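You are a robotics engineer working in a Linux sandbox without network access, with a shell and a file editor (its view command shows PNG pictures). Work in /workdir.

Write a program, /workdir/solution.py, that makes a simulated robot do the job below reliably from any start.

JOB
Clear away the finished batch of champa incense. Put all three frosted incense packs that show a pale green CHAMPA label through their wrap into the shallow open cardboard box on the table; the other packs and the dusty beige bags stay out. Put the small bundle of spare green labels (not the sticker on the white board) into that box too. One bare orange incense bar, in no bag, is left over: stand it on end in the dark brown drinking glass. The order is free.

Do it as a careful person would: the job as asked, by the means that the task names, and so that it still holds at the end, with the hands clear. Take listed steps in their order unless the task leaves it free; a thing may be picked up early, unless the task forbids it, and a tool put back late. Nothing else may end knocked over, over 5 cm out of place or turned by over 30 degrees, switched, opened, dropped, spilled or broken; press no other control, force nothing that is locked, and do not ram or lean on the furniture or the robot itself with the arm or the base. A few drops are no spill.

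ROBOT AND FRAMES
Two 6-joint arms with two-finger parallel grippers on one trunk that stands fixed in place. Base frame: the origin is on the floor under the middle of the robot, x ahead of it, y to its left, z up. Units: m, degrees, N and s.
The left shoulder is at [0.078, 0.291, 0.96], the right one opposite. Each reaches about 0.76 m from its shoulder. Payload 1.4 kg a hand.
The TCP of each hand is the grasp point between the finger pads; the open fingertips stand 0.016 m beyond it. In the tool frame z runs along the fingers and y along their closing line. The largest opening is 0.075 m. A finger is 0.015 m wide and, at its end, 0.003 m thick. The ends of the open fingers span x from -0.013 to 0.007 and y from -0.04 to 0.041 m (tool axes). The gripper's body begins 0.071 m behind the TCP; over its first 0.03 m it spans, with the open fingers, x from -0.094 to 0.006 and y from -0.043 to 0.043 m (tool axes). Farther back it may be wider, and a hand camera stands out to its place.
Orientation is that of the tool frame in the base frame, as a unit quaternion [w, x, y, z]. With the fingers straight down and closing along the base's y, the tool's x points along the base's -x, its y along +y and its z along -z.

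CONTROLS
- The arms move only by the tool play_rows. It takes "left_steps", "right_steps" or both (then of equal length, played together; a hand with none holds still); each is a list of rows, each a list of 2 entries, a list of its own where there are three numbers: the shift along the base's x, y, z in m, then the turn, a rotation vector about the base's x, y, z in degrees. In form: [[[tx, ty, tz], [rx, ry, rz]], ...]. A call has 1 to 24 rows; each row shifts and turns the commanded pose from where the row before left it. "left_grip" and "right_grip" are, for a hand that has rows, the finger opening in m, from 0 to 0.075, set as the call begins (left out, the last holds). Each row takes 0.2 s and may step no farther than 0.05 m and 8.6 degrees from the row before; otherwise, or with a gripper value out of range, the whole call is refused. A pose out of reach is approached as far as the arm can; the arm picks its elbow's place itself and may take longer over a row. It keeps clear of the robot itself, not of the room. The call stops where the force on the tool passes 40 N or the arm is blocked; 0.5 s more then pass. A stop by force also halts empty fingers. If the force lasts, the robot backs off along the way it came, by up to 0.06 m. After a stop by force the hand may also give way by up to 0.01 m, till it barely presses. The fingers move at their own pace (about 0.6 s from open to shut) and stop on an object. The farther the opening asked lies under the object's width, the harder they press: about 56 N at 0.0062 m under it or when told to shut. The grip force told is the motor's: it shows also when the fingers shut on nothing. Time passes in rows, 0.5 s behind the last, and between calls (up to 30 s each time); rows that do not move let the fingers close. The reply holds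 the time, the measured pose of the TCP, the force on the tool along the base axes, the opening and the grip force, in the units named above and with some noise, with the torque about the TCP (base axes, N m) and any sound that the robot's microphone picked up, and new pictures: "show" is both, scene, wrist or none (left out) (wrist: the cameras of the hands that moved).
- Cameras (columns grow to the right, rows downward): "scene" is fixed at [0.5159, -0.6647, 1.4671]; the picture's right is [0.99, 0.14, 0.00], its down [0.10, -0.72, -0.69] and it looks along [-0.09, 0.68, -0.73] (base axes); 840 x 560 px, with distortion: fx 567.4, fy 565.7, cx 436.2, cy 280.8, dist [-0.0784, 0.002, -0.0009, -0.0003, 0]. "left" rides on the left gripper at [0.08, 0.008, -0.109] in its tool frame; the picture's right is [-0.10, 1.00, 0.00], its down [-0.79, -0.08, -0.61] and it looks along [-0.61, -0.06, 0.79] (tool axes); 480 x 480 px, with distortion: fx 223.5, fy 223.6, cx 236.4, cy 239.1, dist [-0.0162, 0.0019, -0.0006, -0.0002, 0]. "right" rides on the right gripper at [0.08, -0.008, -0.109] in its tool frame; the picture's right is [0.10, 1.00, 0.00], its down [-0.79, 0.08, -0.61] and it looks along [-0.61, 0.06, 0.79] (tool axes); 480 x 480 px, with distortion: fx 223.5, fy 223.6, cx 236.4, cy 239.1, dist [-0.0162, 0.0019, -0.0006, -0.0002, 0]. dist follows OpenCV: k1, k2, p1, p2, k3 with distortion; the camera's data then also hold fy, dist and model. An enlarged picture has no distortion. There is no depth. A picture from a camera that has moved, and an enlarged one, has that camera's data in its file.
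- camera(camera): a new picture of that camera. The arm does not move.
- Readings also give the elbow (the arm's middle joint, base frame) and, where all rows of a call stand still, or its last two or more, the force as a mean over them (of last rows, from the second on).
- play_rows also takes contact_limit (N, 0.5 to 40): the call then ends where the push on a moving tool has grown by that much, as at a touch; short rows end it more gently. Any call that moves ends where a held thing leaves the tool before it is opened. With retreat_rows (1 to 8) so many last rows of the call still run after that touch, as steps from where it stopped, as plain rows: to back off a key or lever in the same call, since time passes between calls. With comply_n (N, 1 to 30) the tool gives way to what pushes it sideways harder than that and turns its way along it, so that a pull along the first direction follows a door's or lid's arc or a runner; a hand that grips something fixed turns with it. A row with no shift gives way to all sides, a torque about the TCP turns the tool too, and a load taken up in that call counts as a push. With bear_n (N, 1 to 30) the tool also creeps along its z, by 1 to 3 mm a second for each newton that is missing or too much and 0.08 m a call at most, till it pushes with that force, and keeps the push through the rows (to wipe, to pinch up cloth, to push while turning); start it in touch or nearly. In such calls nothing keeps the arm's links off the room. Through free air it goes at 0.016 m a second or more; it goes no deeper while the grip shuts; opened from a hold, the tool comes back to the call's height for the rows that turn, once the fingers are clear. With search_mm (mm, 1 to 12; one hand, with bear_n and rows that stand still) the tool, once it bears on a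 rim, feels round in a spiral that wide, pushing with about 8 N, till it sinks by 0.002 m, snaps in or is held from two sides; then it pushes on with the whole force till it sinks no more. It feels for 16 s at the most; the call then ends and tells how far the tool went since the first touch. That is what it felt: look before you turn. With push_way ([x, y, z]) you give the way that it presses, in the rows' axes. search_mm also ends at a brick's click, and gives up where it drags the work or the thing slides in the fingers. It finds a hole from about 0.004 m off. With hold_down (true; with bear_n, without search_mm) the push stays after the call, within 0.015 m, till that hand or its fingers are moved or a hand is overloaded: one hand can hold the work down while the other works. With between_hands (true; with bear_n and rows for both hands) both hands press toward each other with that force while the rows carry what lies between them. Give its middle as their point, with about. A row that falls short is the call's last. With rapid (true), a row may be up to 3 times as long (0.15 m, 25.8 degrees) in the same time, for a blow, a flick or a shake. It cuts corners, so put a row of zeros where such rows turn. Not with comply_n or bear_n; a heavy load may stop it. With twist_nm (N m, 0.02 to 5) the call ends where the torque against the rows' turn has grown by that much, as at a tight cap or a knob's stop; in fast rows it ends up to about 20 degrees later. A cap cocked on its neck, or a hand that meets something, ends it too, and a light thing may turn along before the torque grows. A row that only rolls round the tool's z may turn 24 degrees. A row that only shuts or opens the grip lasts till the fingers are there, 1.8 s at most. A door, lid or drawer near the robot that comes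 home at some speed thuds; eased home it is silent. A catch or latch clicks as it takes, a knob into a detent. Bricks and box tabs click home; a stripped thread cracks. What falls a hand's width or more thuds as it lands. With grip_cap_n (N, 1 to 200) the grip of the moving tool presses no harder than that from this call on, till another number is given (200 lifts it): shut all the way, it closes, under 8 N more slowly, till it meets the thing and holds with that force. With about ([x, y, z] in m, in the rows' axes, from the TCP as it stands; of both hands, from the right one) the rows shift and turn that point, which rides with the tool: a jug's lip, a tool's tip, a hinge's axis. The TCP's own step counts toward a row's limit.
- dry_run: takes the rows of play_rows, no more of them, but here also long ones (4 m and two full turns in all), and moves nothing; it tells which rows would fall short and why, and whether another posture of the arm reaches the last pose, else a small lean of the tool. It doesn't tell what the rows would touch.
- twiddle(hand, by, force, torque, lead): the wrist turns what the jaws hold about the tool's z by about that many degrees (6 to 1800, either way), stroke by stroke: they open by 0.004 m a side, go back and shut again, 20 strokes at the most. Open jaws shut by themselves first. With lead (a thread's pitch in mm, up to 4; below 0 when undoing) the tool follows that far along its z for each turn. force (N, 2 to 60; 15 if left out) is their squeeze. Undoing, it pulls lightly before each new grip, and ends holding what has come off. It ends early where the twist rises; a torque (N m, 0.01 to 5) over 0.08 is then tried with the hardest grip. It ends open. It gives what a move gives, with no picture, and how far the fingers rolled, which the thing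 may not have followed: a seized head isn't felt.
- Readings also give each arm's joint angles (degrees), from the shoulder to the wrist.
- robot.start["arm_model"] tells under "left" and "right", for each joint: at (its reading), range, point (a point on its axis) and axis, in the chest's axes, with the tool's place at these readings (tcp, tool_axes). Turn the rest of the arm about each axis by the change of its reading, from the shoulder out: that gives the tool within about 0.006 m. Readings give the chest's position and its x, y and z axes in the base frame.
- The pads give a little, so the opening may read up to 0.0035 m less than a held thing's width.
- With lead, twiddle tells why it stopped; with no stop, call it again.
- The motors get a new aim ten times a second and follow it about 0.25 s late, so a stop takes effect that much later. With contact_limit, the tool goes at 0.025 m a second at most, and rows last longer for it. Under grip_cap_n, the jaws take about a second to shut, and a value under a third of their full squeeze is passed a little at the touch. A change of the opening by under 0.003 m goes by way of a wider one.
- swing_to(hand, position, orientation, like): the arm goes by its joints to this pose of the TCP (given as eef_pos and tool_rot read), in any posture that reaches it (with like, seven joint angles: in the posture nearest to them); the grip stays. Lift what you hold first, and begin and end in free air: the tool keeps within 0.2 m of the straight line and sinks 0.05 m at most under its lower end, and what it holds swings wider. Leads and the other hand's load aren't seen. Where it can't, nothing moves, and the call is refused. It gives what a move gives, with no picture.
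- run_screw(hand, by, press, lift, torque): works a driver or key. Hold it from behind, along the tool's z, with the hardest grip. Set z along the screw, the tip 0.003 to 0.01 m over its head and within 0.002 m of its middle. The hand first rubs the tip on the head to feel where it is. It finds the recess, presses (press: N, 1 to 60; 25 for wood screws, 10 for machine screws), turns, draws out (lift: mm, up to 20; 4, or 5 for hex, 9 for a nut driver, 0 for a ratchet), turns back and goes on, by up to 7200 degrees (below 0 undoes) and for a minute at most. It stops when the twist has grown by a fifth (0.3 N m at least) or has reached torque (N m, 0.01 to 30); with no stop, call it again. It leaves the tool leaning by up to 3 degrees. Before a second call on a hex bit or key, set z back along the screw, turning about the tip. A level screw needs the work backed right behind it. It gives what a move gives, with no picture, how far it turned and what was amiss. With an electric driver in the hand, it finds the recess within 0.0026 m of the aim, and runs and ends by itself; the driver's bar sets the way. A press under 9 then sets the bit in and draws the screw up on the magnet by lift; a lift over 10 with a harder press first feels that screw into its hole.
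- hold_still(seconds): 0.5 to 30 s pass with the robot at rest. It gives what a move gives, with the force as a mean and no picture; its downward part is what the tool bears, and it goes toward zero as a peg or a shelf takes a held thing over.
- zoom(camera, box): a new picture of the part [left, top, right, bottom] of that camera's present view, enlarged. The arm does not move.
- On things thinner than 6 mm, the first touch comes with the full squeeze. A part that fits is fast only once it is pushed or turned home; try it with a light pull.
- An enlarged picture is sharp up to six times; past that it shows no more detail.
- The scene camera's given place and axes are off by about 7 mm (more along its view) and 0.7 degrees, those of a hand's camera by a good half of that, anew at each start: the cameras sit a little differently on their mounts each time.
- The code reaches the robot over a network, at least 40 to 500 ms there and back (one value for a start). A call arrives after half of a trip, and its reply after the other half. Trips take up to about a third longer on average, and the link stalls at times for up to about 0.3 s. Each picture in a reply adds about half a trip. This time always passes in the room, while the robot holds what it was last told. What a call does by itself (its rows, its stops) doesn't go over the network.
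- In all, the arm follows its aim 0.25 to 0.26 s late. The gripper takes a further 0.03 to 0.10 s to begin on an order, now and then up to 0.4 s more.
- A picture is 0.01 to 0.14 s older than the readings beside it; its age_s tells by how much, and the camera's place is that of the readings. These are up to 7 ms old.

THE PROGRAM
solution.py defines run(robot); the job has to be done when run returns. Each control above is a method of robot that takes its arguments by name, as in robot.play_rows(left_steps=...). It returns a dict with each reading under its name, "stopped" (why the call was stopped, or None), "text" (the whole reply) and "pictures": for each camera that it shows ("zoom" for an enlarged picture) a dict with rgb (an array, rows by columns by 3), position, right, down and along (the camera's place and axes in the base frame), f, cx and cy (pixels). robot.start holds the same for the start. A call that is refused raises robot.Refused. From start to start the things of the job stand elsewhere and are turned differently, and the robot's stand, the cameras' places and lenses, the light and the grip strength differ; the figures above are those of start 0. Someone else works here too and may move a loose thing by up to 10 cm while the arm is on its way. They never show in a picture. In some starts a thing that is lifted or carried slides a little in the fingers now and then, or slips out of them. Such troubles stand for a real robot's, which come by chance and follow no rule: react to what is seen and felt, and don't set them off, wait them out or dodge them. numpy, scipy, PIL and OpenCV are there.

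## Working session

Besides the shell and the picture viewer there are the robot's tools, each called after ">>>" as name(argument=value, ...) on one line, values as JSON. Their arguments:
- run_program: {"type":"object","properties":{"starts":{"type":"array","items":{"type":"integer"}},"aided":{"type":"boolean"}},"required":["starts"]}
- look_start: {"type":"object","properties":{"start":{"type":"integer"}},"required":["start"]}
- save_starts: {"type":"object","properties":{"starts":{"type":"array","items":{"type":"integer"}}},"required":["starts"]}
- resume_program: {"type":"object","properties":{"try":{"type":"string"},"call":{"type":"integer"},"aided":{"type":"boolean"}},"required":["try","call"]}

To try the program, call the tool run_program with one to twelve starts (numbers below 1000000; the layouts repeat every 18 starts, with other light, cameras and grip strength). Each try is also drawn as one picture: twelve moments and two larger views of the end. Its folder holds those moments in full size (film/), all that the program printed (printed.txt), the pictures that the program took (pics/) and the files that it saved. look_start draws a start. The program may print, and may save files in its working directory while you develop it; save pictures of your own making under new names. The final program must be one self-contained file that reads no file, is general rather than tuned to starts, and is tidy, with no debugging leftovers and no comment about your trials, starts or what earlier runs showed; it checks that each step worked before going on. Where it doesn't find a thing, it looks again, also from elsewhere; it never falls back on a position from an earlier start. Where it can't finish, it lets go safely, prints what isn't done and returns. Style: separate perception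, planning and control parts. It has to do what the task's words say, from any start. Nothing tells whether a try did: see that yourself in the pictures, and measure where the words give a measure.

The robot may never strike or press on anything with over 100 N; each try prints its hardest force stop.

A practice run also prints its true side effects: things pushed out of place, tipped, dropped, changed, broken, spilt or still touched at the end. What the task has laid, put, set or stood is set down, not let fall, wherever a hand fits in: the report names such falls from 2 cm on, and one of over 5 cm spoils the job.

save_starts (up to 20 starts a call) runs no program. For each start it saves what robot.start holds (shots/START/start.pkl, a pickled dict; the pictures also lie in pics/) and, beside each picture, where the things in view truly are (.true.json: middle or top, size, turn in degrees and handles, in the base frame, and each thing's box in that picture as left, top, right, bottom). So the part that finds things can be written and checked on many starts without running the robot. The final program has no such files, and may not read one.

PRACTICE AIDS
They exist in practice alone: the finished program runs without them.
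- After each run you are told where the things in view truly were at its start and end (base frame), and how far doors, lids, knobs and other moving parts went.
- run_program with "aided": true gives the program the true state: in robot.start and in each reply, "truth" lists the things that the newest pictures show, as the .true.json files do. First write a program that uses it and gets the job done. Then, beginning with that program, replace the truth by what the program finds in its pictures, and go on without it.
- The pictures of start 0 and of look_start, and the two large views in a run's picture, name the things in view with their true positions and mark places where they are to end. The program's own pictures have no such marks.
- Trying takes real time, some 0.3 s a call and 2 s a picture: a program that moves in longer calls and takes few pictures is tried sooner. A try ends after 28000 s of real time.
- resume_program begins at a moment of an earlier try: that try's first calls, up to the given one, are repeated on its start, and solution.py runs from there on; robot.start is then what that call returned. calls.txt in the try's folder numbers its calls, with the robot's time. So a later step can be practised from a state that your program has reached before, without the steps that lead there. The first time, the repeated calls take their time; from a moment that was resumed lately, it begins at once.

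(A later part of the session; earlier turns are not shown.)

```bash
cd /workdir; ls; ls src dev; wc -l src/*; cat src/30_things.py
```

```text
dev
pics
runs
shots
solution.py
src
start0
dev:
base.py
build.py
data.py
e1.py
e2.py
e3.py
e60.py
e61.py
e62.py
e63.py
e64.py
e90.py
e91.py
e92.py
ed.py
exp_drag.py
fake.py
final_a.py
final_b.py
final_c.py
final_d.py
firsts.py
hand.py
kin0.py
log.py
mask.py
mont.py
o0.txt
o1.txt
probe.py
rebuild.py
rep.py
replay.py
short.py
slip.py
sol.py
sol_a.py
sol_old.py
solution_008.py
src_008
src_012
src_015
src_019
src_023
src_025
t1.py
t10.py
t11.py
t12.py
t13.py
t14.py
t15.py
t16.py
t17.py
t18.py
t2.py
t20.py
t21.py
t22.py
t22h.py
t23.py
t24.py
t25.py
t26.py
t27.py
t28.py
t29.py
t3.py
t30.py
t31.py
t32.py
t33.py
t34.py
t35.py
t36.py
t37.py
t38.py
t39.py
t4.py
t40.py
t41.py
t42.py
t5.py
t50.py
t51.py
t52.py
t53.py
t54.py
t55.py
t56.py
t57.py
t58.py
t59.py
t6.py
t60.py
t7.py
t8.py
t9.py
tr.py
truepose.py
v1.py
v2.py
v3.py
v4.py
v5.py
vis.py

src:
00_head.py
10_geometry.py
20_views.py
30_things.py
35_survey.py
40_planning.py
50_control.py
60_job.py
    20 src/00_head.py
   143 src/10_geometry.py
   292 src/20_views.py
   569 src/30_things.py
   274 src/35_survey.py
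   461 src/40_planning.py
   122 src/50_control.py
   295 src/60_job.py
  2176 total
# ======================================================================================
# Perception: finding the things
# ======================================================================================

@dataclass(frozen=True, eq=False)
class Thing:
    """A block or an upright round thing on a level surface; `heading` is that of its length."""
    kind: str
    centre: np.ndarray
    heading: float
    size: tuple                              # length, width, height
    score: float = 1.0
    foot: float = TABLE_Z
    view: View = None                        # the picture that it was found in
    tilt: float = 0.0                        # how steeply it rises along its heading, if it leans on something
    fallen: bool = False                     # whether it was found by its outline alone, after a slip

    @property
    def axes(self):
        return np.array([unit(self.heading), unit(self.heading + np.pi / 2)])

    @property
    def frame(self):
        """The pose of its own frame, whose origin is the middle of its underside."""
        return at_height(self.centre, self.foot), turn(self.heading * UP) @ turn([0, -self.tilt, 0])

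    @property
    def top(self):
        return self.foot + self.size[2] + self.size[0] / 2 * abs(np.sin(self.tilt))

    def local(self, places):
        return (np.asarray(places)[..., :2] - self.centre) @ self.axes.T

    def outside(self, places):
        """How far places lie outside its outline (below zero: inside)."""
        if self.kind in ROUND:
            return np.linalg.norm(self.local(places), axis=-1) - self.size[0] / 2
        excess = np.abs(self.local(places)) - np.array(self.size[:2]) / 2
        return np.linalg.norm(np.maximum(excess, 0), axis=-1) + np.minimum(excess.max(-1), 0)

    def spine(self, count=9):
        return self.centre + np.outer(np.linspace(-0.5, 0.5, count) * self.size[0], self.axes[0])

    def corners(self):
        return self.centre + CORNERS * np.array(self.size[:2]) / 2 @ self.axes


CORNERS = np.array([(1, 1), (1, -1), (-1, -1), (-1, 1)])
SIZES = {"pack": (0.183, 0.038, 0.014), "bar": (0.17, 0.014, 0.011), "bundle": (0.048, 0.034, 0.011),
         "box": (0.26, 0.22, 0.07), "glass": (0.075, 0.075, 0.125), "bowl": (0.094, 0.094, 0.041)}
ROUND = ("glass", "bowl")
BOX_WALL = 0.005
BOX_FLOOR = TABLE_Z + 0.004
GLASS_FLOOR = TABLE_Z + 0.004


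class Strips:
    """Means of a feature over rectangles that lie at a fixed offset from every cell of a raster."""

    def __init__(self, features, seen, source, grid, reach):
        corner = source.cell(grid.place((0, 0)))
        self.warp = np.c_[(source.axes @ grid.axes.T)[::-1, ::-1], corner[::-1]]
        self.features, self.grid, self.pad = features, grid, int(reach / grid.step) + 2
        self.shape = tuple(n - 2 * self.pad for n in grid.shape)
        self.turned = {"seen": (self._turn(seen) > 0.99).astype(np.float32)}
        self.means = {}

    def mean(self, name, along, across):
        """NaN where less than half of the rectangle is seen."""
        (i, rows), (j, columns) = (self._span(*sorted(limits)) for limits in (along, across))
        if (name, rows, columns) not in self.means:
            if name not in self.turned:
                self.turned[name] = self._turn(self.features[name]) * self.turned["seen"]
            share, total = (cv2.blur(self.turned[n], (columns, rows), anchor=(0, 0)) for n in ("seen", name))
            self.means[name, rows, columns] = total / np.where(share > 0.5, share, np.float32("nan"))
        return self.means[name, rows, columns][i:i + self.shape[0], j:j + self.shape[1]]

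    def _turn(self, values):
        return cv2.warpAffine(values.astype(np.float32), self.warp, self.grid.shape[::-1],
                              flags=cv2.INTER_LINEAR | cv2.WARP_INVERSE_MAP)

    def _span(self, low, high):
        count = int(round((high - low) / self.grid.step + 1e-6)) + 1
        return self.pad + int(round((low + high) / 2 / self.grid.step - (count - 1) / 2)), count


def colour_features(rgb, seen, step):
    """Brightness without glints, three hues, and the dark lines that seams and outlines make."""
    logs = log_colour(rgb)
    red, green, blue = np.moveaxis(logs, -1, 0)

    def disc(diameter):
        return cv2.getStructuringElement(cv2.MORPH_ELLIPSE, (max(3, int(diameter / step) | 1),) * 2)

    light = logs.mean(2)
    calm = cv2.morphologyEx(light, cv2.MORPH_OPEN, disc(0.005))
    seam = np.clip(cv2.dilate(np.where(seen, calm, 0), disc(0.007)) - light - 0.03, 0, 0.12) / 0.12
    ridge = cv2.morphologyEx(light, cv2.MORPH_TOPHAT, disc(0.012))
    rim = np.tanh(ridge / 0.15) * np.clip((red - blue) / 0.45, 0, 1)
    return {"light": light, "calm": calm, "green": green - red, "warm": red - blue,
            "yellow": green - blue, "orange": red + 1.5 * (red - blue), "seam": seam, "rim": rim}


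def average(parts, default):
    return np.mean([np.nan_to_num(part, nan=default) for part in parts], 0)


def pieces(half, count):
    limits = np.linspace(-half, half, count + 1)
    return list(zip(limits, limits[1:]))


def bar_score(strips, size):
    """An orange strip, set off from both sides all along and from beyond its ends."""
    half, core = size[0] / 2, (-0.005, 0.005)
    parts = []
    for along in pieces(half - 0.004, 4):
        beside = np.fmax(*(strips.mean("orange", along, (s * 0.011, s * 0.016)) for s in (-1, 1)))
        parts.append(np.tanh(strips.mean("orange", along, core) - beside))
    ends = [np.tanh(0.6 * (strips.mean("orange", (s * (half - 0.012), s * half), core)
                           - strips.mean("orange", (s * (half + 0.001), s * (half + 0.013)), core)))
            for s in (-1, 1)]
    hue = np.clip(np.minimum(strips.mean("warm", (-half, half), core) / 0.5,
                             strips.mean("yellow", (-half, half), core) / 0.25), 0, 1)
    return hue * (0.7 * average(parts, 0.4) + 0.3 * average(ends, 0.2))


def bundle_score(strips, size):
    """A patch that is greener and brighter than what lies on each of its four sides."""
    along, across = (-size[0] / 2, size[0] / 2), (-size[1] / 2, size[1] / 2)
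    sides = [((s * (along[1] + 0.001), s * (along[1] + 0.009)), across) for s in (-1, 1)]
    sides += [(along, (s * (across[1] + 0.001), s * (across[1] + 0.009))) for s in (-1, 1)]

    def tone(*where):
        return (2.0 * strips.mean("green", *where) + 0.25 * strips.mean("light", *where)
                - 0.3 * strips.mean("warm", *where))

    inside = tone(along, across)
    contrasts = np.array([np.nan_to_num(np.tanh(inside - tone(*side)), nan=0.2) for side in sides])
    return (0.4 * contrasts.mean(0) + 0.6 * contrasts.min(0)
            + np.clip(strips.mean("green", along, across), -0.3, 0.15))


def box_score(strips, size):
    """A thin light line of cardboard all round."""
    parts = []
    for axis, sign in itertools.product((0, 1), (-1, 1)):
        middle = size[axis] / 2 - 0.002
        for piece in pieces(size[1 - axis] / 2 - 0.01, 3):
            def line(offset):
                band = (sign * (middle + offset),) * 2
                return strips.mean("rim", *((band, piece) if axis == 0 else (piece, band)))

            parts.append(np.fmax(line(-0.001), line(0.001)) - np.fmin(line(-0.008), line(0.008)))
    return average(parts, 0.25)


def label_contrast(strips, size):
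    """How much greener a pack's greenest label-sized part is than the parts next to that."""
    across = (0.004 - size[1] / 2, size[1] / 2 - 0.004)
    best = np.full(strips.shape, -1, np.float32)
    for middle in np.arange(-0.048, 0.049, 0.008):
        label = np.fmin(*(strips.mean("green", (middle - 0.02, middle + 0.02), (0, a)) for a in across))
        rest = np.fmax(*(strips.mean("green", (middle + s * 0.028, middle + s * 0.044), across) for s in (-1, 1)))
        best = np.fmax(best, label - rest)
    return best


def wrap_score(strips, size):
    """A light, colourless strip with a seam or an outline along both sides and a step at its ends."""
    half, side = size[0] / 2, size[1] / 2
    core = (0.006 - side, side - 0.006)
    lines = [strips.mean("seam", along, (s * side,) * 2) for along in pieces(half - 0.01, 2) for s in (-1, 1)]
    ends = [np.tanh((strips.mean("calm", (s * (half - 0.012), s * (half - 0.001)), core)
                     - strips.mean("calm", (s * half, s * (half + 0.01)), core)) / 0.4) for s in (-1, 1)]
    rough = strips.mean("seam", (0.01 - half, half - 0.01), (0.004 - side, side - 0.004))
    tinted = np.clip(strips.mean("warm", (-half, half), core) - 0.25, 0, 1)
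    return 0.6 * average(lines, 0.3) + 0.4 * average(ends, 0.2) - 0.8 * rough - 2 * tinted


def pack_score(strips, size):
    return wrap_score(strips, size) + np.clip(label_contrast(strips, size) / 0.05, 0, 1) - 1


@dataclass(frozen=True)
class Model:
    """How a kind of thing is looked for."""
    score: callable
    level: float                             # the height above its foot at which its outline is true
    coarse_step: float
    coarse_turn: float
    least: float                             # the least score of one that is known to be there
    sure: float                              # the least score of one that is found anew
    widths: tuple = ()


MODELS = {"bar": Model(bar_score, 0.0055, 0.003, 4 * DEG, 0.45, 0.5),
          "bundle": Model(bundle_score, 0.007, 0.003, 15 * DEG, 0.3, 0.35),
          "box": Model(box_score, 0.07, 0.003, 2 * DEG, 0.4, 0.5),
          "pack": Model(pack_score, 0.009, 0.002, 3 * DEG, 0.3, 0.58, (0.034, 0.037, 0.04, 0.043))}


def scan(view, kind, centre, span, step, headings, widths, foot, keep=1):
    """The best poses of a thing whose middle lies within `span` (x, y) round `centre`."""
    model, (length, _, height) = MODELS[kind], SIZES[kind]
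    reach = length / 2 + 0.016
    source = Grid(centre, np.array(span) + 2 * np.hypot(reach, max(widths) / 2 + 0.016), step)
    rgb, seen = view.ortho(source, foot + model.level)
    features = colour_features(rgb, seen, step)
    found = []
    for heading in headings:
        turned = np.abs([unit(heading), unit(heading + np.pi / 2)]) @ span
        grid = Grid(centre, turned + 2 * (reach + 3 * step), step, heading)
        strips = Strips(features, seen, source, grid, reach)
        for width in widths:
            scores = np.nan_to_num(model.score(strips, (length, width)), nan=-1)
            peaks = np.argwhere((scores == cv2.dilate(scores, np.ones((7, 7)))) & (scores > 0.15))
            for peak in sorted(map(tuple, peaks), key=lambda p: -scores[p])[:2 * keep]:
                place = grid.place(refine_peak(scores, peak) + strips.pad)
                if (np.abs(place - centre) <= np.array(span) / 2).all():
                    found.append(Thing(kind, place, wrap(heading, np.pi), (length, width, height),
                                       float(scores[peak]), foot))
    return distinct(found)[:keep]


def overlap(thing, other):
    return (other.outside(thing.spine()) < 0.3 * thing.size[1]).mean() >= 0.3


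def distinct(things):
    """The best-scoring things that do not lie on one another, best first."""
    kept = []
    for thing in sorted(things, key=lambda t: -t.score):
        if not any(overlap(thing, other) for other in kept):
            kept.append(thing)
    return kept


def refit(view, thing, shift=0.012, swing=4 * DEG):
    """The thing's exact pose near where it is believed to be, or None if it is not there."""
    model = MODELS[thing.kind]
    fine_turn = model.coarse_turn / 4
    swing = max(swing, model.coarse_turn)
    step = 0.0015 if thing.kind == "box" else 0.001
    best = scan(view, thing.kind, thing.centre, (2 * shift, 2 * shift), step,
                thing.heading + np.arange(-swing, swing + 1e-6, fine_turn),
                model.widths or thing.size[1:2], thing.foot)
    return best[0] if best and best[0].score > model.least else None


def search(view, kind, area, keep):
    """Rough poses of the likeliest things of a kind anywhere in an area."""
    model, (x0, x1, y0, y1) = MODELS[kind], area
    return scan(view, kind, np.array([x0 + x1, y0 + y1]) / 2, (x1 - x0, y1 - y0), model.coarse_step,
                np.arange(0, np.pi, model.coarse_turn), SIZES[kind][1:2], TABLE_Z, keep)


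def ring_scores(view, kind, grid):
    """For each cell, how well the edges round it follow the rim of a round thing standing there."""
    diameter, _, height = SIZES[kind]
    rgb, seen = view.ortho(grid, TABLE_Z + height)
    logs = cv2.GaussianBlur(log_colour(rgb), (0, 0), 0.7)
    planes = np.dstack([logs.mean(2), 1.5 * (logs[..., 0] - logs[..., 2]), 1.5 * (logs[..., 1] - logs[..., 0])])
    slope = np.gradient(planes, grid.step, axis=0) + 1j * np.gradient(planes, grid.step, axis=1)
    seen = cv2.erode(seen.astype(np.uint8), np.ones((5, 5)))
    edges = seen * (slope ** 2).sum(2) / ((np.abs(slope) ** 2).sum(2) + 20.0 ** 2)
    span = np.arange(-int(diameter / grid.step), int(diameter / grid.step) + 1) * grid.step
    offsets = span[:, None] + 1j * span
    ring = np.clip((0.003 - np.abs(np.abs(offsets) - diameter / 2 + 0.0012)) / grid.step + 0.5, 0, 1)
    kernel = ring / ring.sum() * np.exp(2j * np.angle(offsets))

    def gathered(values, weights):
        return cv2.filter2D(values.astype(np.float32), -1, weights.astype(np.float32), borderType=cv2.BORDER_CONSTANT)

    fit = gathered(edges.real, kernel.real) + gathered(edges.imag, kernel.imag)
    return fit / np.maximum(gathered(seen, np.abs(kernel)), 0.7)


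def wall_score(view, glass):
    """How well straight edges run down both sides of a rim, as they do on a glass but not on a bowl."""
    sight = glass.centre - view.pose()[0][:2]
    across = np.array([-sight[1], sight[0]]) / np.linalg.norm(sight)
    shares = np.linspace(0.05, 0.55, 30)[:, None]
    radii = glass.size[0] / 2 - 0.0055 * (1 - shares) + np.linspace(-0.007, 0.007, 15)
< truncated lines 419-431 >
...of the size of a kind of round thing, best first."""
    grid = Grid.over(np.array(area) + [-0.05, 0.05, -0.05, 0.05], 0.0015)
    scores = ring_scores(view, kind, grid)
    peaks = np.argwhere((scores == cv2.dilate(scores, np.ones((61, 61)))) & (scores > least))
    rings = [Thing(kind, grid.place(refine_peak(scores, peak)), 0.0, SIZES[kind], float(scores[peak]))
             for peak in map(tuple, peaks)]
    return sorted((ring for ring in rings if within(ring.centre, area)), key=lambda ring: -ring.score)


def rim_contrast(view, ring):
    """How much lighter a rim is than what shows inside it."""
    places = ring.centre + np.array([0.005, 0.01, 0.015, 0.02, 0.036])[:, None, None] * unit(np.arange(60) * np.pi / 30)
    light = log_colour(view.sample(at_height(places, TABLE_Z + ring.size[2]))[0]).mean(2)
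    return float(np.median(light[-1]) - np.median(light[:-1]))


def find_glass(view, area):
    """The best rim that has tall straight walls under it and is not filled with something light."""
    rings = [ring for ring in find_rings(view, "glass", area, 0.5) if wall_score(view, ring) > 0.72]
    return max(rings, default=None,
               key=lambda ring: ring.score + wall_score(view, ring) + min(rim_contrast(view, ring), 0))


def within(place, area):
    return area[0] <= place[0] <= area[1] and area[2] <= place[1] <= area[3]


def around(place, reach):
    return place[0] - reach, place[0] + reach, place[1] - reach, place[1] + reach


def find_box(view, area):
    """The box, sought round the largest light patch of cardboard colour."""
    grid = Grid.over(area, 0.005)
    rgb, seen = view.ortho(grid, TABLE_Z + SIZES["box"][2])
    logs = log_colour(rgb)
    cardboard = seen * (logs[..., 0] - logs[..., 2] > 0.5) * rgb[..., 0]
    middle = cv2.GaussianBlur(cardboard, (0, 0), 0.07 / grid.step, borderType=cv2.BORDER_CONSTANT)
    rough = search(view, "box", around(grid.place(np.unravel_index(middle.argmax(), grid.shape)), 0.11), 1)
    box = refit(view, rough[0]) if rough else None
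    return box if box and box.score > MODELS["box"].sure else None


def likeness(first, second, thing, reach=0.0):
    """How alike a thing's place looks in two views, up to a small shift; -1 if too little is seen."""
    grid = Grid(thing.centre, np.array(thing.size[:2]) + 0.024 + 2 * reach, 0.0015, thing.heading)
    planes, sight = [], []
    for view in (first, second):
        rgb, seen = view.ortho(grid, thing.foot + 0.7 * thing.size[2])
        red, green, blue = np.moveaxis(cv2.morphologyEx(log_colour(rgb), cv2.MORPH_OPEN, np.ones((3, 3))), -1, 0)
        looks = np.dstack([(red + green + blue) / 3, red - blue, 2 * (green - red)])
        planes.append(blur_seen(looks, seen, 1.0) - blur_seen(looks, seen, 0.012 / grid.step))
        sight.append(seen)
    pad = int(reach / grid.step)
    rows, columns = np.array(grid.shape) - 2 * pad
    fixed, best = np.s_[pad:pad + rows, pad:pad + columns], -1.0
    for i, j in itertools.product(range(2 * pad + 1), repeat=2):
        both = sight[0][fixed] & sight[1][i:i + rows, j:j + columns]
        if both.mean() > 0.2:
            a, b = planes[0][fixed][both], planes[1][i:i + rows, j:j + columns][both]
            best = max(best, float((a * b).sum() / np.sqrt((a * a).sum() * (b * b).sum() + 1e-9)))
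    return best


def bar_contrast(view, feet, tops, shares):
    """How well an orange bar from each foot to its top stands out, along these shares of it."""
    origin = view.pose()[0]
    across = np.cross(tops - feet, feet - origin)
    across /= np.linalg.norm(across, axis=1, keepdims=True)
    spine = feet[:, None] + shares[:, None] * (tops - feet)[:, None]
    offsets = np.array([-0.0135, -0.004, 0.0, 0.004, 0.0135])
    points = spine[:, :, None] + offsets[:, None] * across[:, None, None]
    rgb, _ = view.sample(points.reshape(len(feet), -1, 3), 0.001 / view.pixel_size(feet[0]))
    logs = log_colour(rgb).reshape(len(feet), len(shares), len(offsets), 3)
    looks = np.stack([logs[..., 0], 2 * (logs[..., 0] - logs[..., 2])], -1)
    core = looks[:, :, 1:4]
    own = np.median(core[:, shares > 0], axis=(1, 2))[:, None, None]
    unlike = np.tanh(np.linalg.norm(looks - own, axis=-1) / 0.35)
    sides = unlike[:, shares > 0][..., [0, 4]].mean((1, 2)) - 1.5 * unlike[:, shares > 0, 1:4].mean((1, 2))
    end = unlike[:, shares < 0, 1:4].mean((1, 2)) if (shares < 0).any() else sides
    return np.clip(own[:, 0, 0, 1] / 1.2, 0, 1) * (0.6 * sides + 0.4 * end)


def find_bar_foot(view, foot, top):
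    """How far across the line of sight a hanging bar's foot lies from where it is expected."""
    across = np.linalg.svd((foot - view.pose()[0])[None])[2][1:]
    steps = np.arange(-0.036, 0.037, 0.0015)
    shifts = np.array(list(itertools.product(steps, steps))) @ across
    shares = np.r_[np.linspace(-0.11, -0.06, 4), np.linspace(0.03, 0.15, 6), np.linspace(0.2, 0.6, 8)]
    scores = bar_contrast(view, foot + shifts, top + 0.7 * shifts, shares)
    scores -= 0.05 * (np.linalg.norm(shifts, axis=1) / 0.03) ** 2
    return shifts[scores.argmax()], float(scores.max())


def bar_in_glass(view, glass):
    """How well a bar that stands or leans in the glass shows round the height of the rim."""
    places = np.array(list(itertools.product(np.arange(-0.036, 0.037, 0.003), repeat=2)))
    places = places[np.linalg.norm(places, axis=1) < 0.036]
    feet = np.vstack([at_height(glass.centre - share * places, GLASS_FLOOR) for share in (-0.5, 0, 0.5)])
    ways = np.tile(at_height(glass.centre + places, TABLE_Z + glass.size[2]), (3, 1)) - feet
    tops = feet + SIZES["bar"][0] * ways / np.linalg.norm(ways, axis=1, keepdims=True)
    return float(bar_contrast(view, feet, tops, np.linspace(0.72, 0.97, 10)).max())


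def screened(points, viewpoint, holders):
    """Whether the wall of one of these open, upright things stands between each point and a viewpoint."""
    behind = np.zeros(points.shape[:-1], bool)
    for holder in holders:
        below = (holder.top - points[..., 2:]) / (viewpoint[2] - points[..., 2:])
        along = np.array([holder.outside(points + share * below * (viewpoint - points)) for share in (0, 0.3, 0.7, 1)])
        behind |= (below[..., 0] > 0) & (along.min(0) < 0.002) & (along.max(0) > -0.008)
    return behind


def covers_box_floor(view, box, thing):
    """The share of a thing's expected outline, as far as the walls show it, that is not cardboard."""
    grid = Grid(thing.centre, np.array(thing.size[:2]) + 0.02, 0.002, thing.heading)
    rgb, seen = view.ortho(grid, thing.top)
    seen &= ~screened(at_height(grid.places(), thing.top), view.pose()[0], [box])
    logs = log_colour(rgb[seen])
    return float(np.mean(logs[:, 0] - logs[:, 2] < 0.45)) if seen.mean() > 0.2 else None


def pack_freshness(view, pack):
    """Green of a pack's label less the beige of its wrap: high for CHAMPA, low for the dusty bags."""
    grid = Grid(pack.centre, (pack.size[0] - 0.03, 0.02), 0.002, pack.heading)
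    rgb, seen = view.ortho(grid, pack.top)
    if seen.mean() < 0.5:
        return -1.0
    red, green, blue = log_colour(rgb[seen]).T
    return float(np.percentile(green - red, 88) - np.median(red - blue))


def find_table_edge(views):
    """The x of the table's near edge: the long line across that all views agree on."""
    grid = Grid.over((0.15, 0.44, -0.45, 0.45), 0.002)
    lines = 0
    for view in views:
        rgb, seen = view.ortho(grid, TABLE_Z)
        logs = cv2.blur(log_colour(rgb), (9, 1))
        planes = np.dstack([logs.mean(2), 4 * (logs[..., 1] - logs[..., 0])])
        steps = np.tanh(np.linalg.norm(planes[4:] - planes[:-4], axis=2) / 0.25) * (seen[4:] & seen[:-4])
        steps -= ndimage.median_filter(steps, (15, 1))
        rows, columns = np.indices(steps.shape)
        slanted = [ndimage.map_coordinates(steps, [rows + slope * (columns - grid.middle[1]), columns], order=1)
                   for slope in np.linspace(-0.03, 0.03, 13)]
        lines = lines + np.mean(slanted, 2).max(0)
    edges = grid.place(np.c_[np.arange(len(lines)) + 2, np.zeros(len(lines))])[:, 0]
    return float(edges[np.argmax(lines * (edges > STAND_EDGE + 0.025))])


def block_points(thing, margin=0.0):
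    """The corners of a block, or points round the top and foot of a round thing."""
    half = np.array(thing.size[:2]) / 2 + margin
    outline = half * (unit(np.arange(16) * np.pi / 8) if thing.kind in ROUND else CORNERS)
    position, axes = thing.frame
    return position + np.vstack([at_height(outline, 0.0), at_height(outline, thing.size[2])]) @ axes.T


def arrivals(before, after, taken):
    """The later of two scene views, light where a thing has come to lie that was taken from its place."""
    earlier, later = (cv2.GaussianBlur(log_colour(view.pixels[..., 0 if taken.kind == "bar" else 2]), (0, 0), 0.8)
                      for view in (before, after))
    gain = later - earlier - np.median(later - earlier)
    values = (gain + np.where(after.covered(block_points(taken), 1), 0.55, -0.06)) / 0.3
    return after.painted(ndimage.grey_opening(values, 5) * (before.pixels[..., 3] > 0))


def paleness(view):
    """A view that is light where something is pale, which neither the table nor cardboard is."""
    blue = log_colour(view.pixels[..., 2])
    return view.painted(1 + (blue - np.percentile(blue[view.pixels[..., 3] > 0], 99)) / 1.2)


def resting(poses, length, ground):
    """The height of the middle and the tilt with which a rod settles at each pose (x, y, heading)."""
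    along, tilts = np.linspace(-0.5, 0.5, int(length / 0.004)) * length, np.arange(-48, 49, 2) * DEG
    heights = ground(poses[:, None, :2] + along[:, None] * unit(poses[:, None, 2])).astype(np.float32)
    rises = np.where(np.abs(along) <= length / 2 * np.cos(tilts)[:, None], np.outer(np.tan(tilts), along), np.inf)
    middles = np.array([(heights - rise).max(1) for rise in rises.astype(np.float32)])
    return middles.min(0).astype(float).round(4), tilts[middles.argmin(0)]


def outline_scores(view, size, poses, ground, holders, reach):
    """How much lighter a view is just inside the outline of a block at each pose than just outside."""
    foot, tilt = resting(poses, size[0], ground)
    middle, origin = at_height(poses, foot + size[2] / 2), view.pose()[0]
    axes = np.stack([at_height(np.cos(tilt)[:, None] * unit(poses[:, 2]), np.sin(tilt)),
                     at_height(unit(poses[:, 2] + np.pi / 2), 0.0)], 1)
    sight = (origin - middle)[:, None]
    slant = np.abs(dot(axes, sight)) / np.maximum(dot(np.cross(axes[:, :1], axes[:, 1:]), sight), 0.1)
    half = (np.array(size[:2]) + size[2] * slant)[:, None] / 2
    rim = np.array([(a, s) for a in np.linspace(-0.8, 0.8, 7) for s in (-1, 1)]
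                   + [(s, a) for a in (-0.4, 0, 0.4) for s in (-1, 1)])
    outward = np.trunc(rim)
    points = middle[:, None] + np.concatenate([rim * half - outward * np.minimum(reach, half),
                                               rim * half + outward * reach], 1) @ axes
    grey, seen = view.sample(points)
    (inner, outer), seen = np.split(grey[..., 0] / 255, 2, 1), seen & ~screened(points, origin, holders)
    inner_seen, outer_seen = np.split(seen, 2, 1)
    return (inner_seen * (inner - np.where(outer_seen, outer, 0.5))).mean(1), foot, tilt


def find_fallen(view, thing, ground, holders, wanted):
    """The likeliest pose of a thing that shows light in a view, at one of the `wanted` places, however it lies."""
    random, grid = np.random.default_rng(0), Grid.over(WORK_AREA, 0.004)
    grey, seen = view.ortho(grid, TABLE_Z + 0.015)
    places = grid.places()[ndimage.binary_opening(seen & (grey[..., 0] > 150)) & wanted(grid.places())]
    if not len(places):
        return None
    poses = np.c_[random.choice(places, 9000) + random.normal(0, 0.012, (9000, 2)), random.uniform(0, np.pi, 9000)]
    for spread in (0.012, 0.008, 0.005, 0.003, 0.002, 0.001):
        scores, foot, tilt = outline_scores(view, thing.size, poses, ground, holders, max(spread, 0.003))
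        order = np.argsort(-scores * wanted(poses[:, :2]))
        k = order[0]
        best = replace(thing, centre=poses[k, :2], heading=poses[k, 2], score=float(scores[k]), foot=float(foot[k]),
                       tilt=tilt[k])
        poses = np.repeat(poses[order[:30]], 50, 0)
        poses += random.normal(0, spread, poses.shape) * [1, 1, 2 / thing.size[0]] * random.random((len(poses), 1))
    return best


class Clutter:
    """Where unnamed things lie on the table.

    The table is dark and the things on it are light, but so is its sheen.  Sheen moves with the
    viewpoint, so a place is bare if any view shows it dark, and stays so while it looks the same.
    """

    def __init__(self, edge):
        self.grid = Grid.over(WORK_AREA, 0.002)
        self.on_table = self.grid.places()[..., 0] > edge
        self.taken = self.on_table.copy()
        self.last_light = np.full(self.grid.shape, np.nan)
        self.named = np.zeros(self.grid.shape, bool)

    def taken_at(self, places):
        return ndimage.map_coordinates(self.taken, np.moveaxis(self.grid.cell(places), -1, 0), order=0)

    def update(self, scene_view, other_views, things):
        light, dark, seen = self._look(scene_view, things)
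        change = light - self.last_light
        change -= np.nanmedian(change[seen & self.on_table]) if np.isfinite(change[seen]).any() else 0
        arrived = ndimage.binary_opening(seen & ~dark & (change > 0.3), iterations=2)
        named = np.any([t.outside(self.grid.places()) < 0.007 for t in things] + [~self.on_table], 0)
        stayed = seen & (np.abs(change) < 0.12)
        self.taken = (self.taken | arrived | self.named & stayed) & ~dark & ~named
        self.last_light, self.named = np.where(seen, light, self.last_light), named
        self.clear(other_views, things)

    def clear(self, views, things):
        for view in views:
            self.taken &= ~self._look(view, things)[1]
        self.taken = ndimage.binary_opening(self.taken, iterations=2)

    def _look(self, view, things):
        rgb, seen = view.ortho(self.grid, TABLE_Z + 0.007)
        origin = view.pose()[0]
        for thing in things:
            if thing.size[2] > 0.03:
                points = block_points(thing, 0.004)
                stretch = (origin[2] - TABLE_Z) / np.maximum(origin[2] - points[:, 2:], 0.02)
                shadow = self.grid.cell(origin + (points - origin) * stretch)[:, ::-1].astype(np.int32)
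                seen &= cv2.fillConvexPoly(np.ones(seen.shape, np.uint8), cv2.convexHull(shadow), 0) > 0
        logs = log_colour(rgb)
        light = logs.mean(2)
        if (seen & self.on_table).sum() < 1000:
            return light, np.zeros_like(seen), np.zeros_like(seen)
        low, high = np.percentile(light[seen & self.on_table], (20, 97))
        tinted = logs[..., 0] - logs[..., 2] > 0.55
        return light, seen & (light < low + np.where(tinted, 0.25, 0.6) * (high - low)), seen
```

```bash
cd /workdir; cat src/35_survey.py
```

```text
# ======================================================================================
# Perception: keeping track of the whole table
# ======================================================================================

@dataclass
class Scene:
    """What is known of the table."""
    edge: float
    clutter: Clutter
    overview: View                                   # the newest scene picture with the arms out of the way
    box: Thing = None
    glass: Thing = None
    bowls: list = field(default_factory=list)
    loose: list = field(default_factory=list)        # things of the job that lie on the table
    boxed: list = field(default_factory=list)        # those that lie in the box
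    bar_stands: bool = False
    expected: dict = field(default_factory=dict)     # for each kind where the last action has left one on the table
    dropped: dict = field(default_factory=dict)      # for each kind the last thing that has slipped from the fingers
    misses: list = field(default_factory=list)       # outlines of dropped things at which the fingers found nothing

    @property
    def area(self):
        return self.edge + 0.01, 0.8, -0.55, 0.42

    @property
    def viewpoint(self):
        return self.overview.pose()[0]

    def to_do(self, kind):
        """How many things of a kind are not yet where they belong."""
        done = sum(thing.kind == kind for thing in self.boxed) + (kind == "bar" and self.bar_stands)
        return COUNTS[kind] - done

    def unseen(self):
        """The kinds of things that are needed and have not been found."""
        lost = [kind for kind in COUNTS if sum(thing.kind == kind for thing in self.loose) < self.to_do(kind)]
        return lost + [kind for kind in ("box", "glass") if getattr(self, kind) is None]

    def things(self):
        return [thing for thing in (self.box, self.glass, *self.bowls, *self.loose) if thing]

    def is_home(self, thing):
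        """Whether a pack or the bundle lies in the box, under its rim."""
        box = self.box
        return thing.kind != "bar" and box is not None and box.outside(thing.centre) < 0 and thing.top < box.top

    def behind_holders(self, places):
        """Whether the box or the glass hides places on the table from the scene camera."""
        holders = [holder for holder in (self.box, self.glass) if holder]
        return screened(at_height(places, TABLE_Z + 0.01), self.viewpoint, holders)

    def out_of_sight(self, places):
        """Whether the overview fails to show places on the table, for any reason."""
        return self.behind_holders(places) | ~self.overview.shows(at_height(places, TABLE_Z + 0.01))

    def unexplained(self, places):
        """Whether places are on the table and nothing is known to lie there."""
        free = (places[..., 0] > self.edge) & (self.behind_holders(places) | ~self.clutter.taken_at(places))
        return np.all([free] + [thing.outside(places) > 0 for thing in self.bowls + self.loose + self.boxed], 0)

    def ground(self):
        """A function that tells for places how high whatever lies or stands there reaches."""
        grid = self.clutter.grid
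        places, within_box = grid.places(), -self.box.outside(grid.places())
        heights = TABLE_Z + SIZES["pack"][2] * (self.clutter.taken & ~self.behind_holders(places))
        heights = np.select([within_box > BOX_WALL, within_box > 0], [BOX_FLOOR, self.box.top], heights)
        for thing in self.bowls + self.loose + self.boxed:
            heights = np.maximum(heights, thing.top * (thing.outside(places) < 0))
        return lambda at: ndimage.map_coordinates(heights, np.moveaxis(grid.cell(at), -1, 0), order=0, mode="nearest")


COUNTS = {"bar": 1, "pack": 3, "bundle": 1}


def turned_like(thing, earlier):
    """The same pose, with the one of its two headings that is nearer to the earlier one."""
    return replace(thing, heading=earlier.heading + wrap(thing.heading - earlier.heading, np.pi))


class Eyes:
    """Takes and reads the pictures."""

    def __init__(self, robot):
        self.robot = robot
        self.registration = Registration()
        self.errors = self.registration.errors
        self.scene = None
        self.reply, self.close_ups = robot.start, []
        self.freshest = dict.fromkeys(CAMERAS, -1.0)         # the highest freshness of a pack so far

    def view(self, reply, camera):
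        if camera == "scene":
            self.reply, self.close_ups = reply, []
        return View(reply["pictures"][camera], camera, self.errors[camera], reply)

    def calibrate(self, reply, hand_views):
        overview = self.view(reply, "scene")
        self.registration.calibrate(overview, hand_views)
        edge = find_table_edge([overview, *hand_views])
        self.scene = Scene(edge, Clutter(edge), overview)

    def located(self, reply, hand, held=None):
        """A hand's picture with its true pose; `held` are tool-frame points of a thing in that hand."""
        view = self.view(reply, hand)
        if held is not None:
            view.hide(view.tool[0] + held @ view.tool[1].T, 20, np.zeros(6))
        self.registration.locate(self.scene.overview, view)
        return view

    def close_up(self, view, points):
        """An enlarged part of the newest scene picture that shows these points."""
        if view.camera != "scene":
            return view
        for close in self.close_ups:
            pixels = close.project(points)
            if (pixels > 0).all() and (pixels < close.pixels.shape[1::-1]).all():
                return close
        pixels, whole = view.project(points), np.array(view.pixels.shape[1::-1])
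        size = whole * np.clip((1.5 * np.ptp(pixels, axis=0) / whole).max(), 0.25, 1)
        corner = np.clip((pixels.min(0) + pixels.max(0) - size) / 2, 0, whole - size)
        zoom = self.robot.zoom(camera="scene", box=[int(v) for v in (*corner, *(corner + size))])
        self.close_ups.append(View(zoom["pictures"]["zoom"], "scene", view.error, self.reply))
        return self.close_ups[-1]

    def survey(self, reply, hand_views=(), slipped=None):
        """Take stock in a scene picture with the arms out of the way, and in hand pictures.

        What looks as it did is kept, and the rest is sought all over the table.
        """
        scene, overview = self.scene, self.view(reply, "scene")
        before, scene.overview = scene.overview, overview
        views = [overview, *hand_views]
        self.find_holders(views)
        self._find_bowls(views)
        if slipped:
            self._find_slipped(slipped, arrivals(before, overview, slipped))
        alike = {thing: likeness(thing.view, overview, thing) if thing.view.camera == "scene" else 1.0
                 for thing in scene.loose}
        scene.loose = [thing for thing, value in alike.items() if value > 0.95]
        doubtful = [thing for thing, value in alike.items() if 0.65 < value <= 0.95]
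        for kind in ("pack", "bar", "bundle"):
            for view in views:
                if kind in scene.unseen():
                    self._add(self._find(view, kind))
        self._add(doubtful)
        for view in hand_views:
            self._freshness(view, [thing for thing in scene.loose if thing.kind == "pack" and not thing.fallen])
        for thing, view in itertools.product(scene.dropped.values(), views):
            if thing.kind != "bar" and thing.kind in scene.unseen():
                self._add(self._find_fallen(thing, view, paleness(view), scene.unexplained, 0.45))
        scene.clutter.update(overview, hand_views, scene.things())

    def find_holders(self, views):
        """Find the box and the glass; what lies in the box goes with it."""
        scene, area = self.scene, (self.scene.edge, 0.8, -0.45, 0.4)
        old, box, glass = scene.box, None, None
        for view in views:
            box = box or (old and refit(view, old)) or find_box(view, area)
            near = find_rings(view, "glass", around(scene.glass.centre, 0.012), 0.45) if scene.glass else []
            glass = glass or (near[0] if near else find_glass(view, area))
        if old and box:
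            box = turned_like(box, old)
            scene.boxed = [replace(t, centre=box.centre + old.local(t.centre) @ box.axes,
                                   heading=t.heading + box.heading - old.heading) for t in scene.boxed]
        scene.box, scene.glass = box or old, glass or scene.glass

    def _find_bowls(self, views):
        """Find the low round things; the rim and the foot of the glass look like them too."""
        scene = self.scene
        for view in views if scene.glass else ():
            origin = view.pose()[0]
            above = origin[2] - TABLE_Z - np.array([SIZES["bowl"][2], SIZES["glass"][2]])
            mimics = scene.glass.centre, origin[:2] + (scene.glass.centre - origin[:2]) * above[0] / above[1]
            for bowl in find_rings(view, "bowl", scene.area, 0.58):
                others = [b for b in scene.bowls if np.linalg.norm(b.centre - bowl.centre) > 0.13]
                apart = np.linalg.norm(bowl.centre - mimics, axis=1).min() > 0.06
                if apart and (view is scene.overview or len(others) == len(scene.bowls) < 2):
                    scene.bowls = others + [bowl]

    def _find_slipped(self, thing, news):
        """Find what has just slipped from the fingers by what is new in the scene picture."""
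        scene = self.scene
        if thing.kind == "bar":
            mouth = replace(scene.glass, foot=scene.glass.top - 0.02, size=(0.06, 0.06, 0.06))
            filled = news.pixels[news.covered(block_points(mouth), 1), 0].mean() > 0.05 * 255
            scene.bar_stands = bool(filled) and self.bar_is_in_glass(scene.overview)
        found = self._find_fallen(thing, scene.overview, news, lambda places: places[..., 0] > scene.edge, 0.3)
        scene.boxed += filter(scene.is_home, found)
        self._add(found)

    def _find_fallen(self, thing, view, marked, wanted, least):
        found = find_fallen(marked, thing, self.scene.ground(), (self.scene.box, self.scene.glass), wanted)
        return [replace(found, view=view, fallen=True)] if found and found.score > least else []

    def _add(self, things):
        for thing in things:
            if thing.kind in self.scene.unseen() and self._is_new(thing):
                self.scene.loose.append(thing)

    def _is_new(self, thing):
        """Whether this is a thing to fetch and no part of a known one; only what was dropped may lie on that."""
        scene = self.scene
        known = any(other.kind == thing.kind and overlap(thing, other) and thing.foot < other.top - 0.005
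                    for other in scene.loose)
        phantom = thing.fallen and sum(overlap(thing, miss) for miss in scene.misses) >= 2
        if known or phantom or scene.is_home(thing):
            return False
        return thing.kind in scene.dropped or all(
            other.outside(thing.centre) > 0 for other in scene.things() if other is not scene.glass)

    def _find(self, view, kind):
        """The things of a kind that a view shows and that are not yet known, likeliest first."""
        rough = [thing for thing in search(view, kind, self.scene.area, 12)
                 if thing.score > 0.7 * MODELS[kind].least and self._is_new(thing)]
        rough = self._fresh(view, rough)[:5] if kind == "pack" else rough[:2]
        found = [refit(self.close_up(view, block_points(t, 0.025)), self._settled(t)) for t in rough]
        found = distinct([replace(t, view=view) for t in found if t and self._is_sure(t)])
        return sorted(found, key=lambda t: t.foot)

    def _is_sure(self, thing):
        """Whether a match is good enough; a weaker one will do where such a thing has just been left."""
        expected = self.scene.expected.get(thing.kind)
        return thing.score > MODELS[thing.kind].sure or (expected is not None and overlap(thing, expected))

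    def _settled(self, thing):
        box = self.scene.box
        return replace(thing, foot=BOX_FLOOR if box and box.outside(thing.centre) < 0 else TABLE_Z)

    def _freshness(self, view, packs):
        """Each pack's freshness less the highest that this camera has seen."""
        values = [pack_freshness(view, pack) for pack in packs]
        likely = [value for value, pack in zip(values, packs) if pack.score > 0.5]
        self.freshest[view.camera] = max([self.freshest[view.camera], *likely])
        return np.array(values) - self.freshest[view.camera]

    def _fresh(self, view, packs):
        """Those that are not dusty bags with a greenish stain, in this view or in the scene camera's."""
        scene = self.scene
        return [pack for pack, freshness in zip(packs, self._freshness(view, packs)) if freshness > -0.15 and (
            view is scene.overview or scene.out_of_sight(pack.spine()).any()
            or pack_freshness(scene.overview, pack) > self.freshest["scene"] - 0.15)]

    def confirm(self, thing, close, whole, unmoved):
        """The exact pose of a thing that a hand hovers over, or None if it is no longer there.

        If it is known to be `unmoved`, a large difference is the hand's own and is made up for.
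        The flatter the hand's camera looks along a way, the less it is trusted that way.
        """
        found = refit(close, thing, 0.03)
        if found and found.score > 0.6 * thing.score:
            along, across = thing.local(found.centre)
            clear = found.score > 0.9 * thing.score and not thing.fallen
            if abs(along) < 0.016 and abs(across) < 0.012 or clear and unmoved:
                origin = close.pose()[0]
                slant = np.maximum((thing.local(origin) / (origin[2] - thing.top)) ** 2, 1)
                shift = np.array([along if thing.kind == "bundle" else along / 2, across]) / slant
                swing = np.clip(wrap(found.heading - thing.heading, np.pi), -5 * DEG, 5 * DEG)
                return replace(thing, centre=thing.centre + shift @ thing.axes, heading=thing.heading + swing)
            if clear:
                return None
        alike = max(likeness(thing.view, close, thing, 0.006), likeness(thing.view, whole, thing) - 0.2)
        return thing if unmoved or alike > 0.45 else None

    def bar_foot_error(self, view, foot, top):
        """The true place of a hanging bar's foot less the expected one, or None if it is not seen."""
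        points = np.array([foot, top])[:, None] + 0.045 * np.vstack([np.eye(3), -np.eye(3)])
        shift, score = find_bar_foot(self.close_up(view, points.reshape(-1, 3)), foot, top)
        return shift if score > 0.3 else None

    def bar_is_in_glass(self, view):
        tall = replace(self.scene.glass, size=(0.1, 0.1, 0.18))
        return bar_in_glass(self.close_up(view, block_points(tall)), self.scene.glass) > 0.3
```

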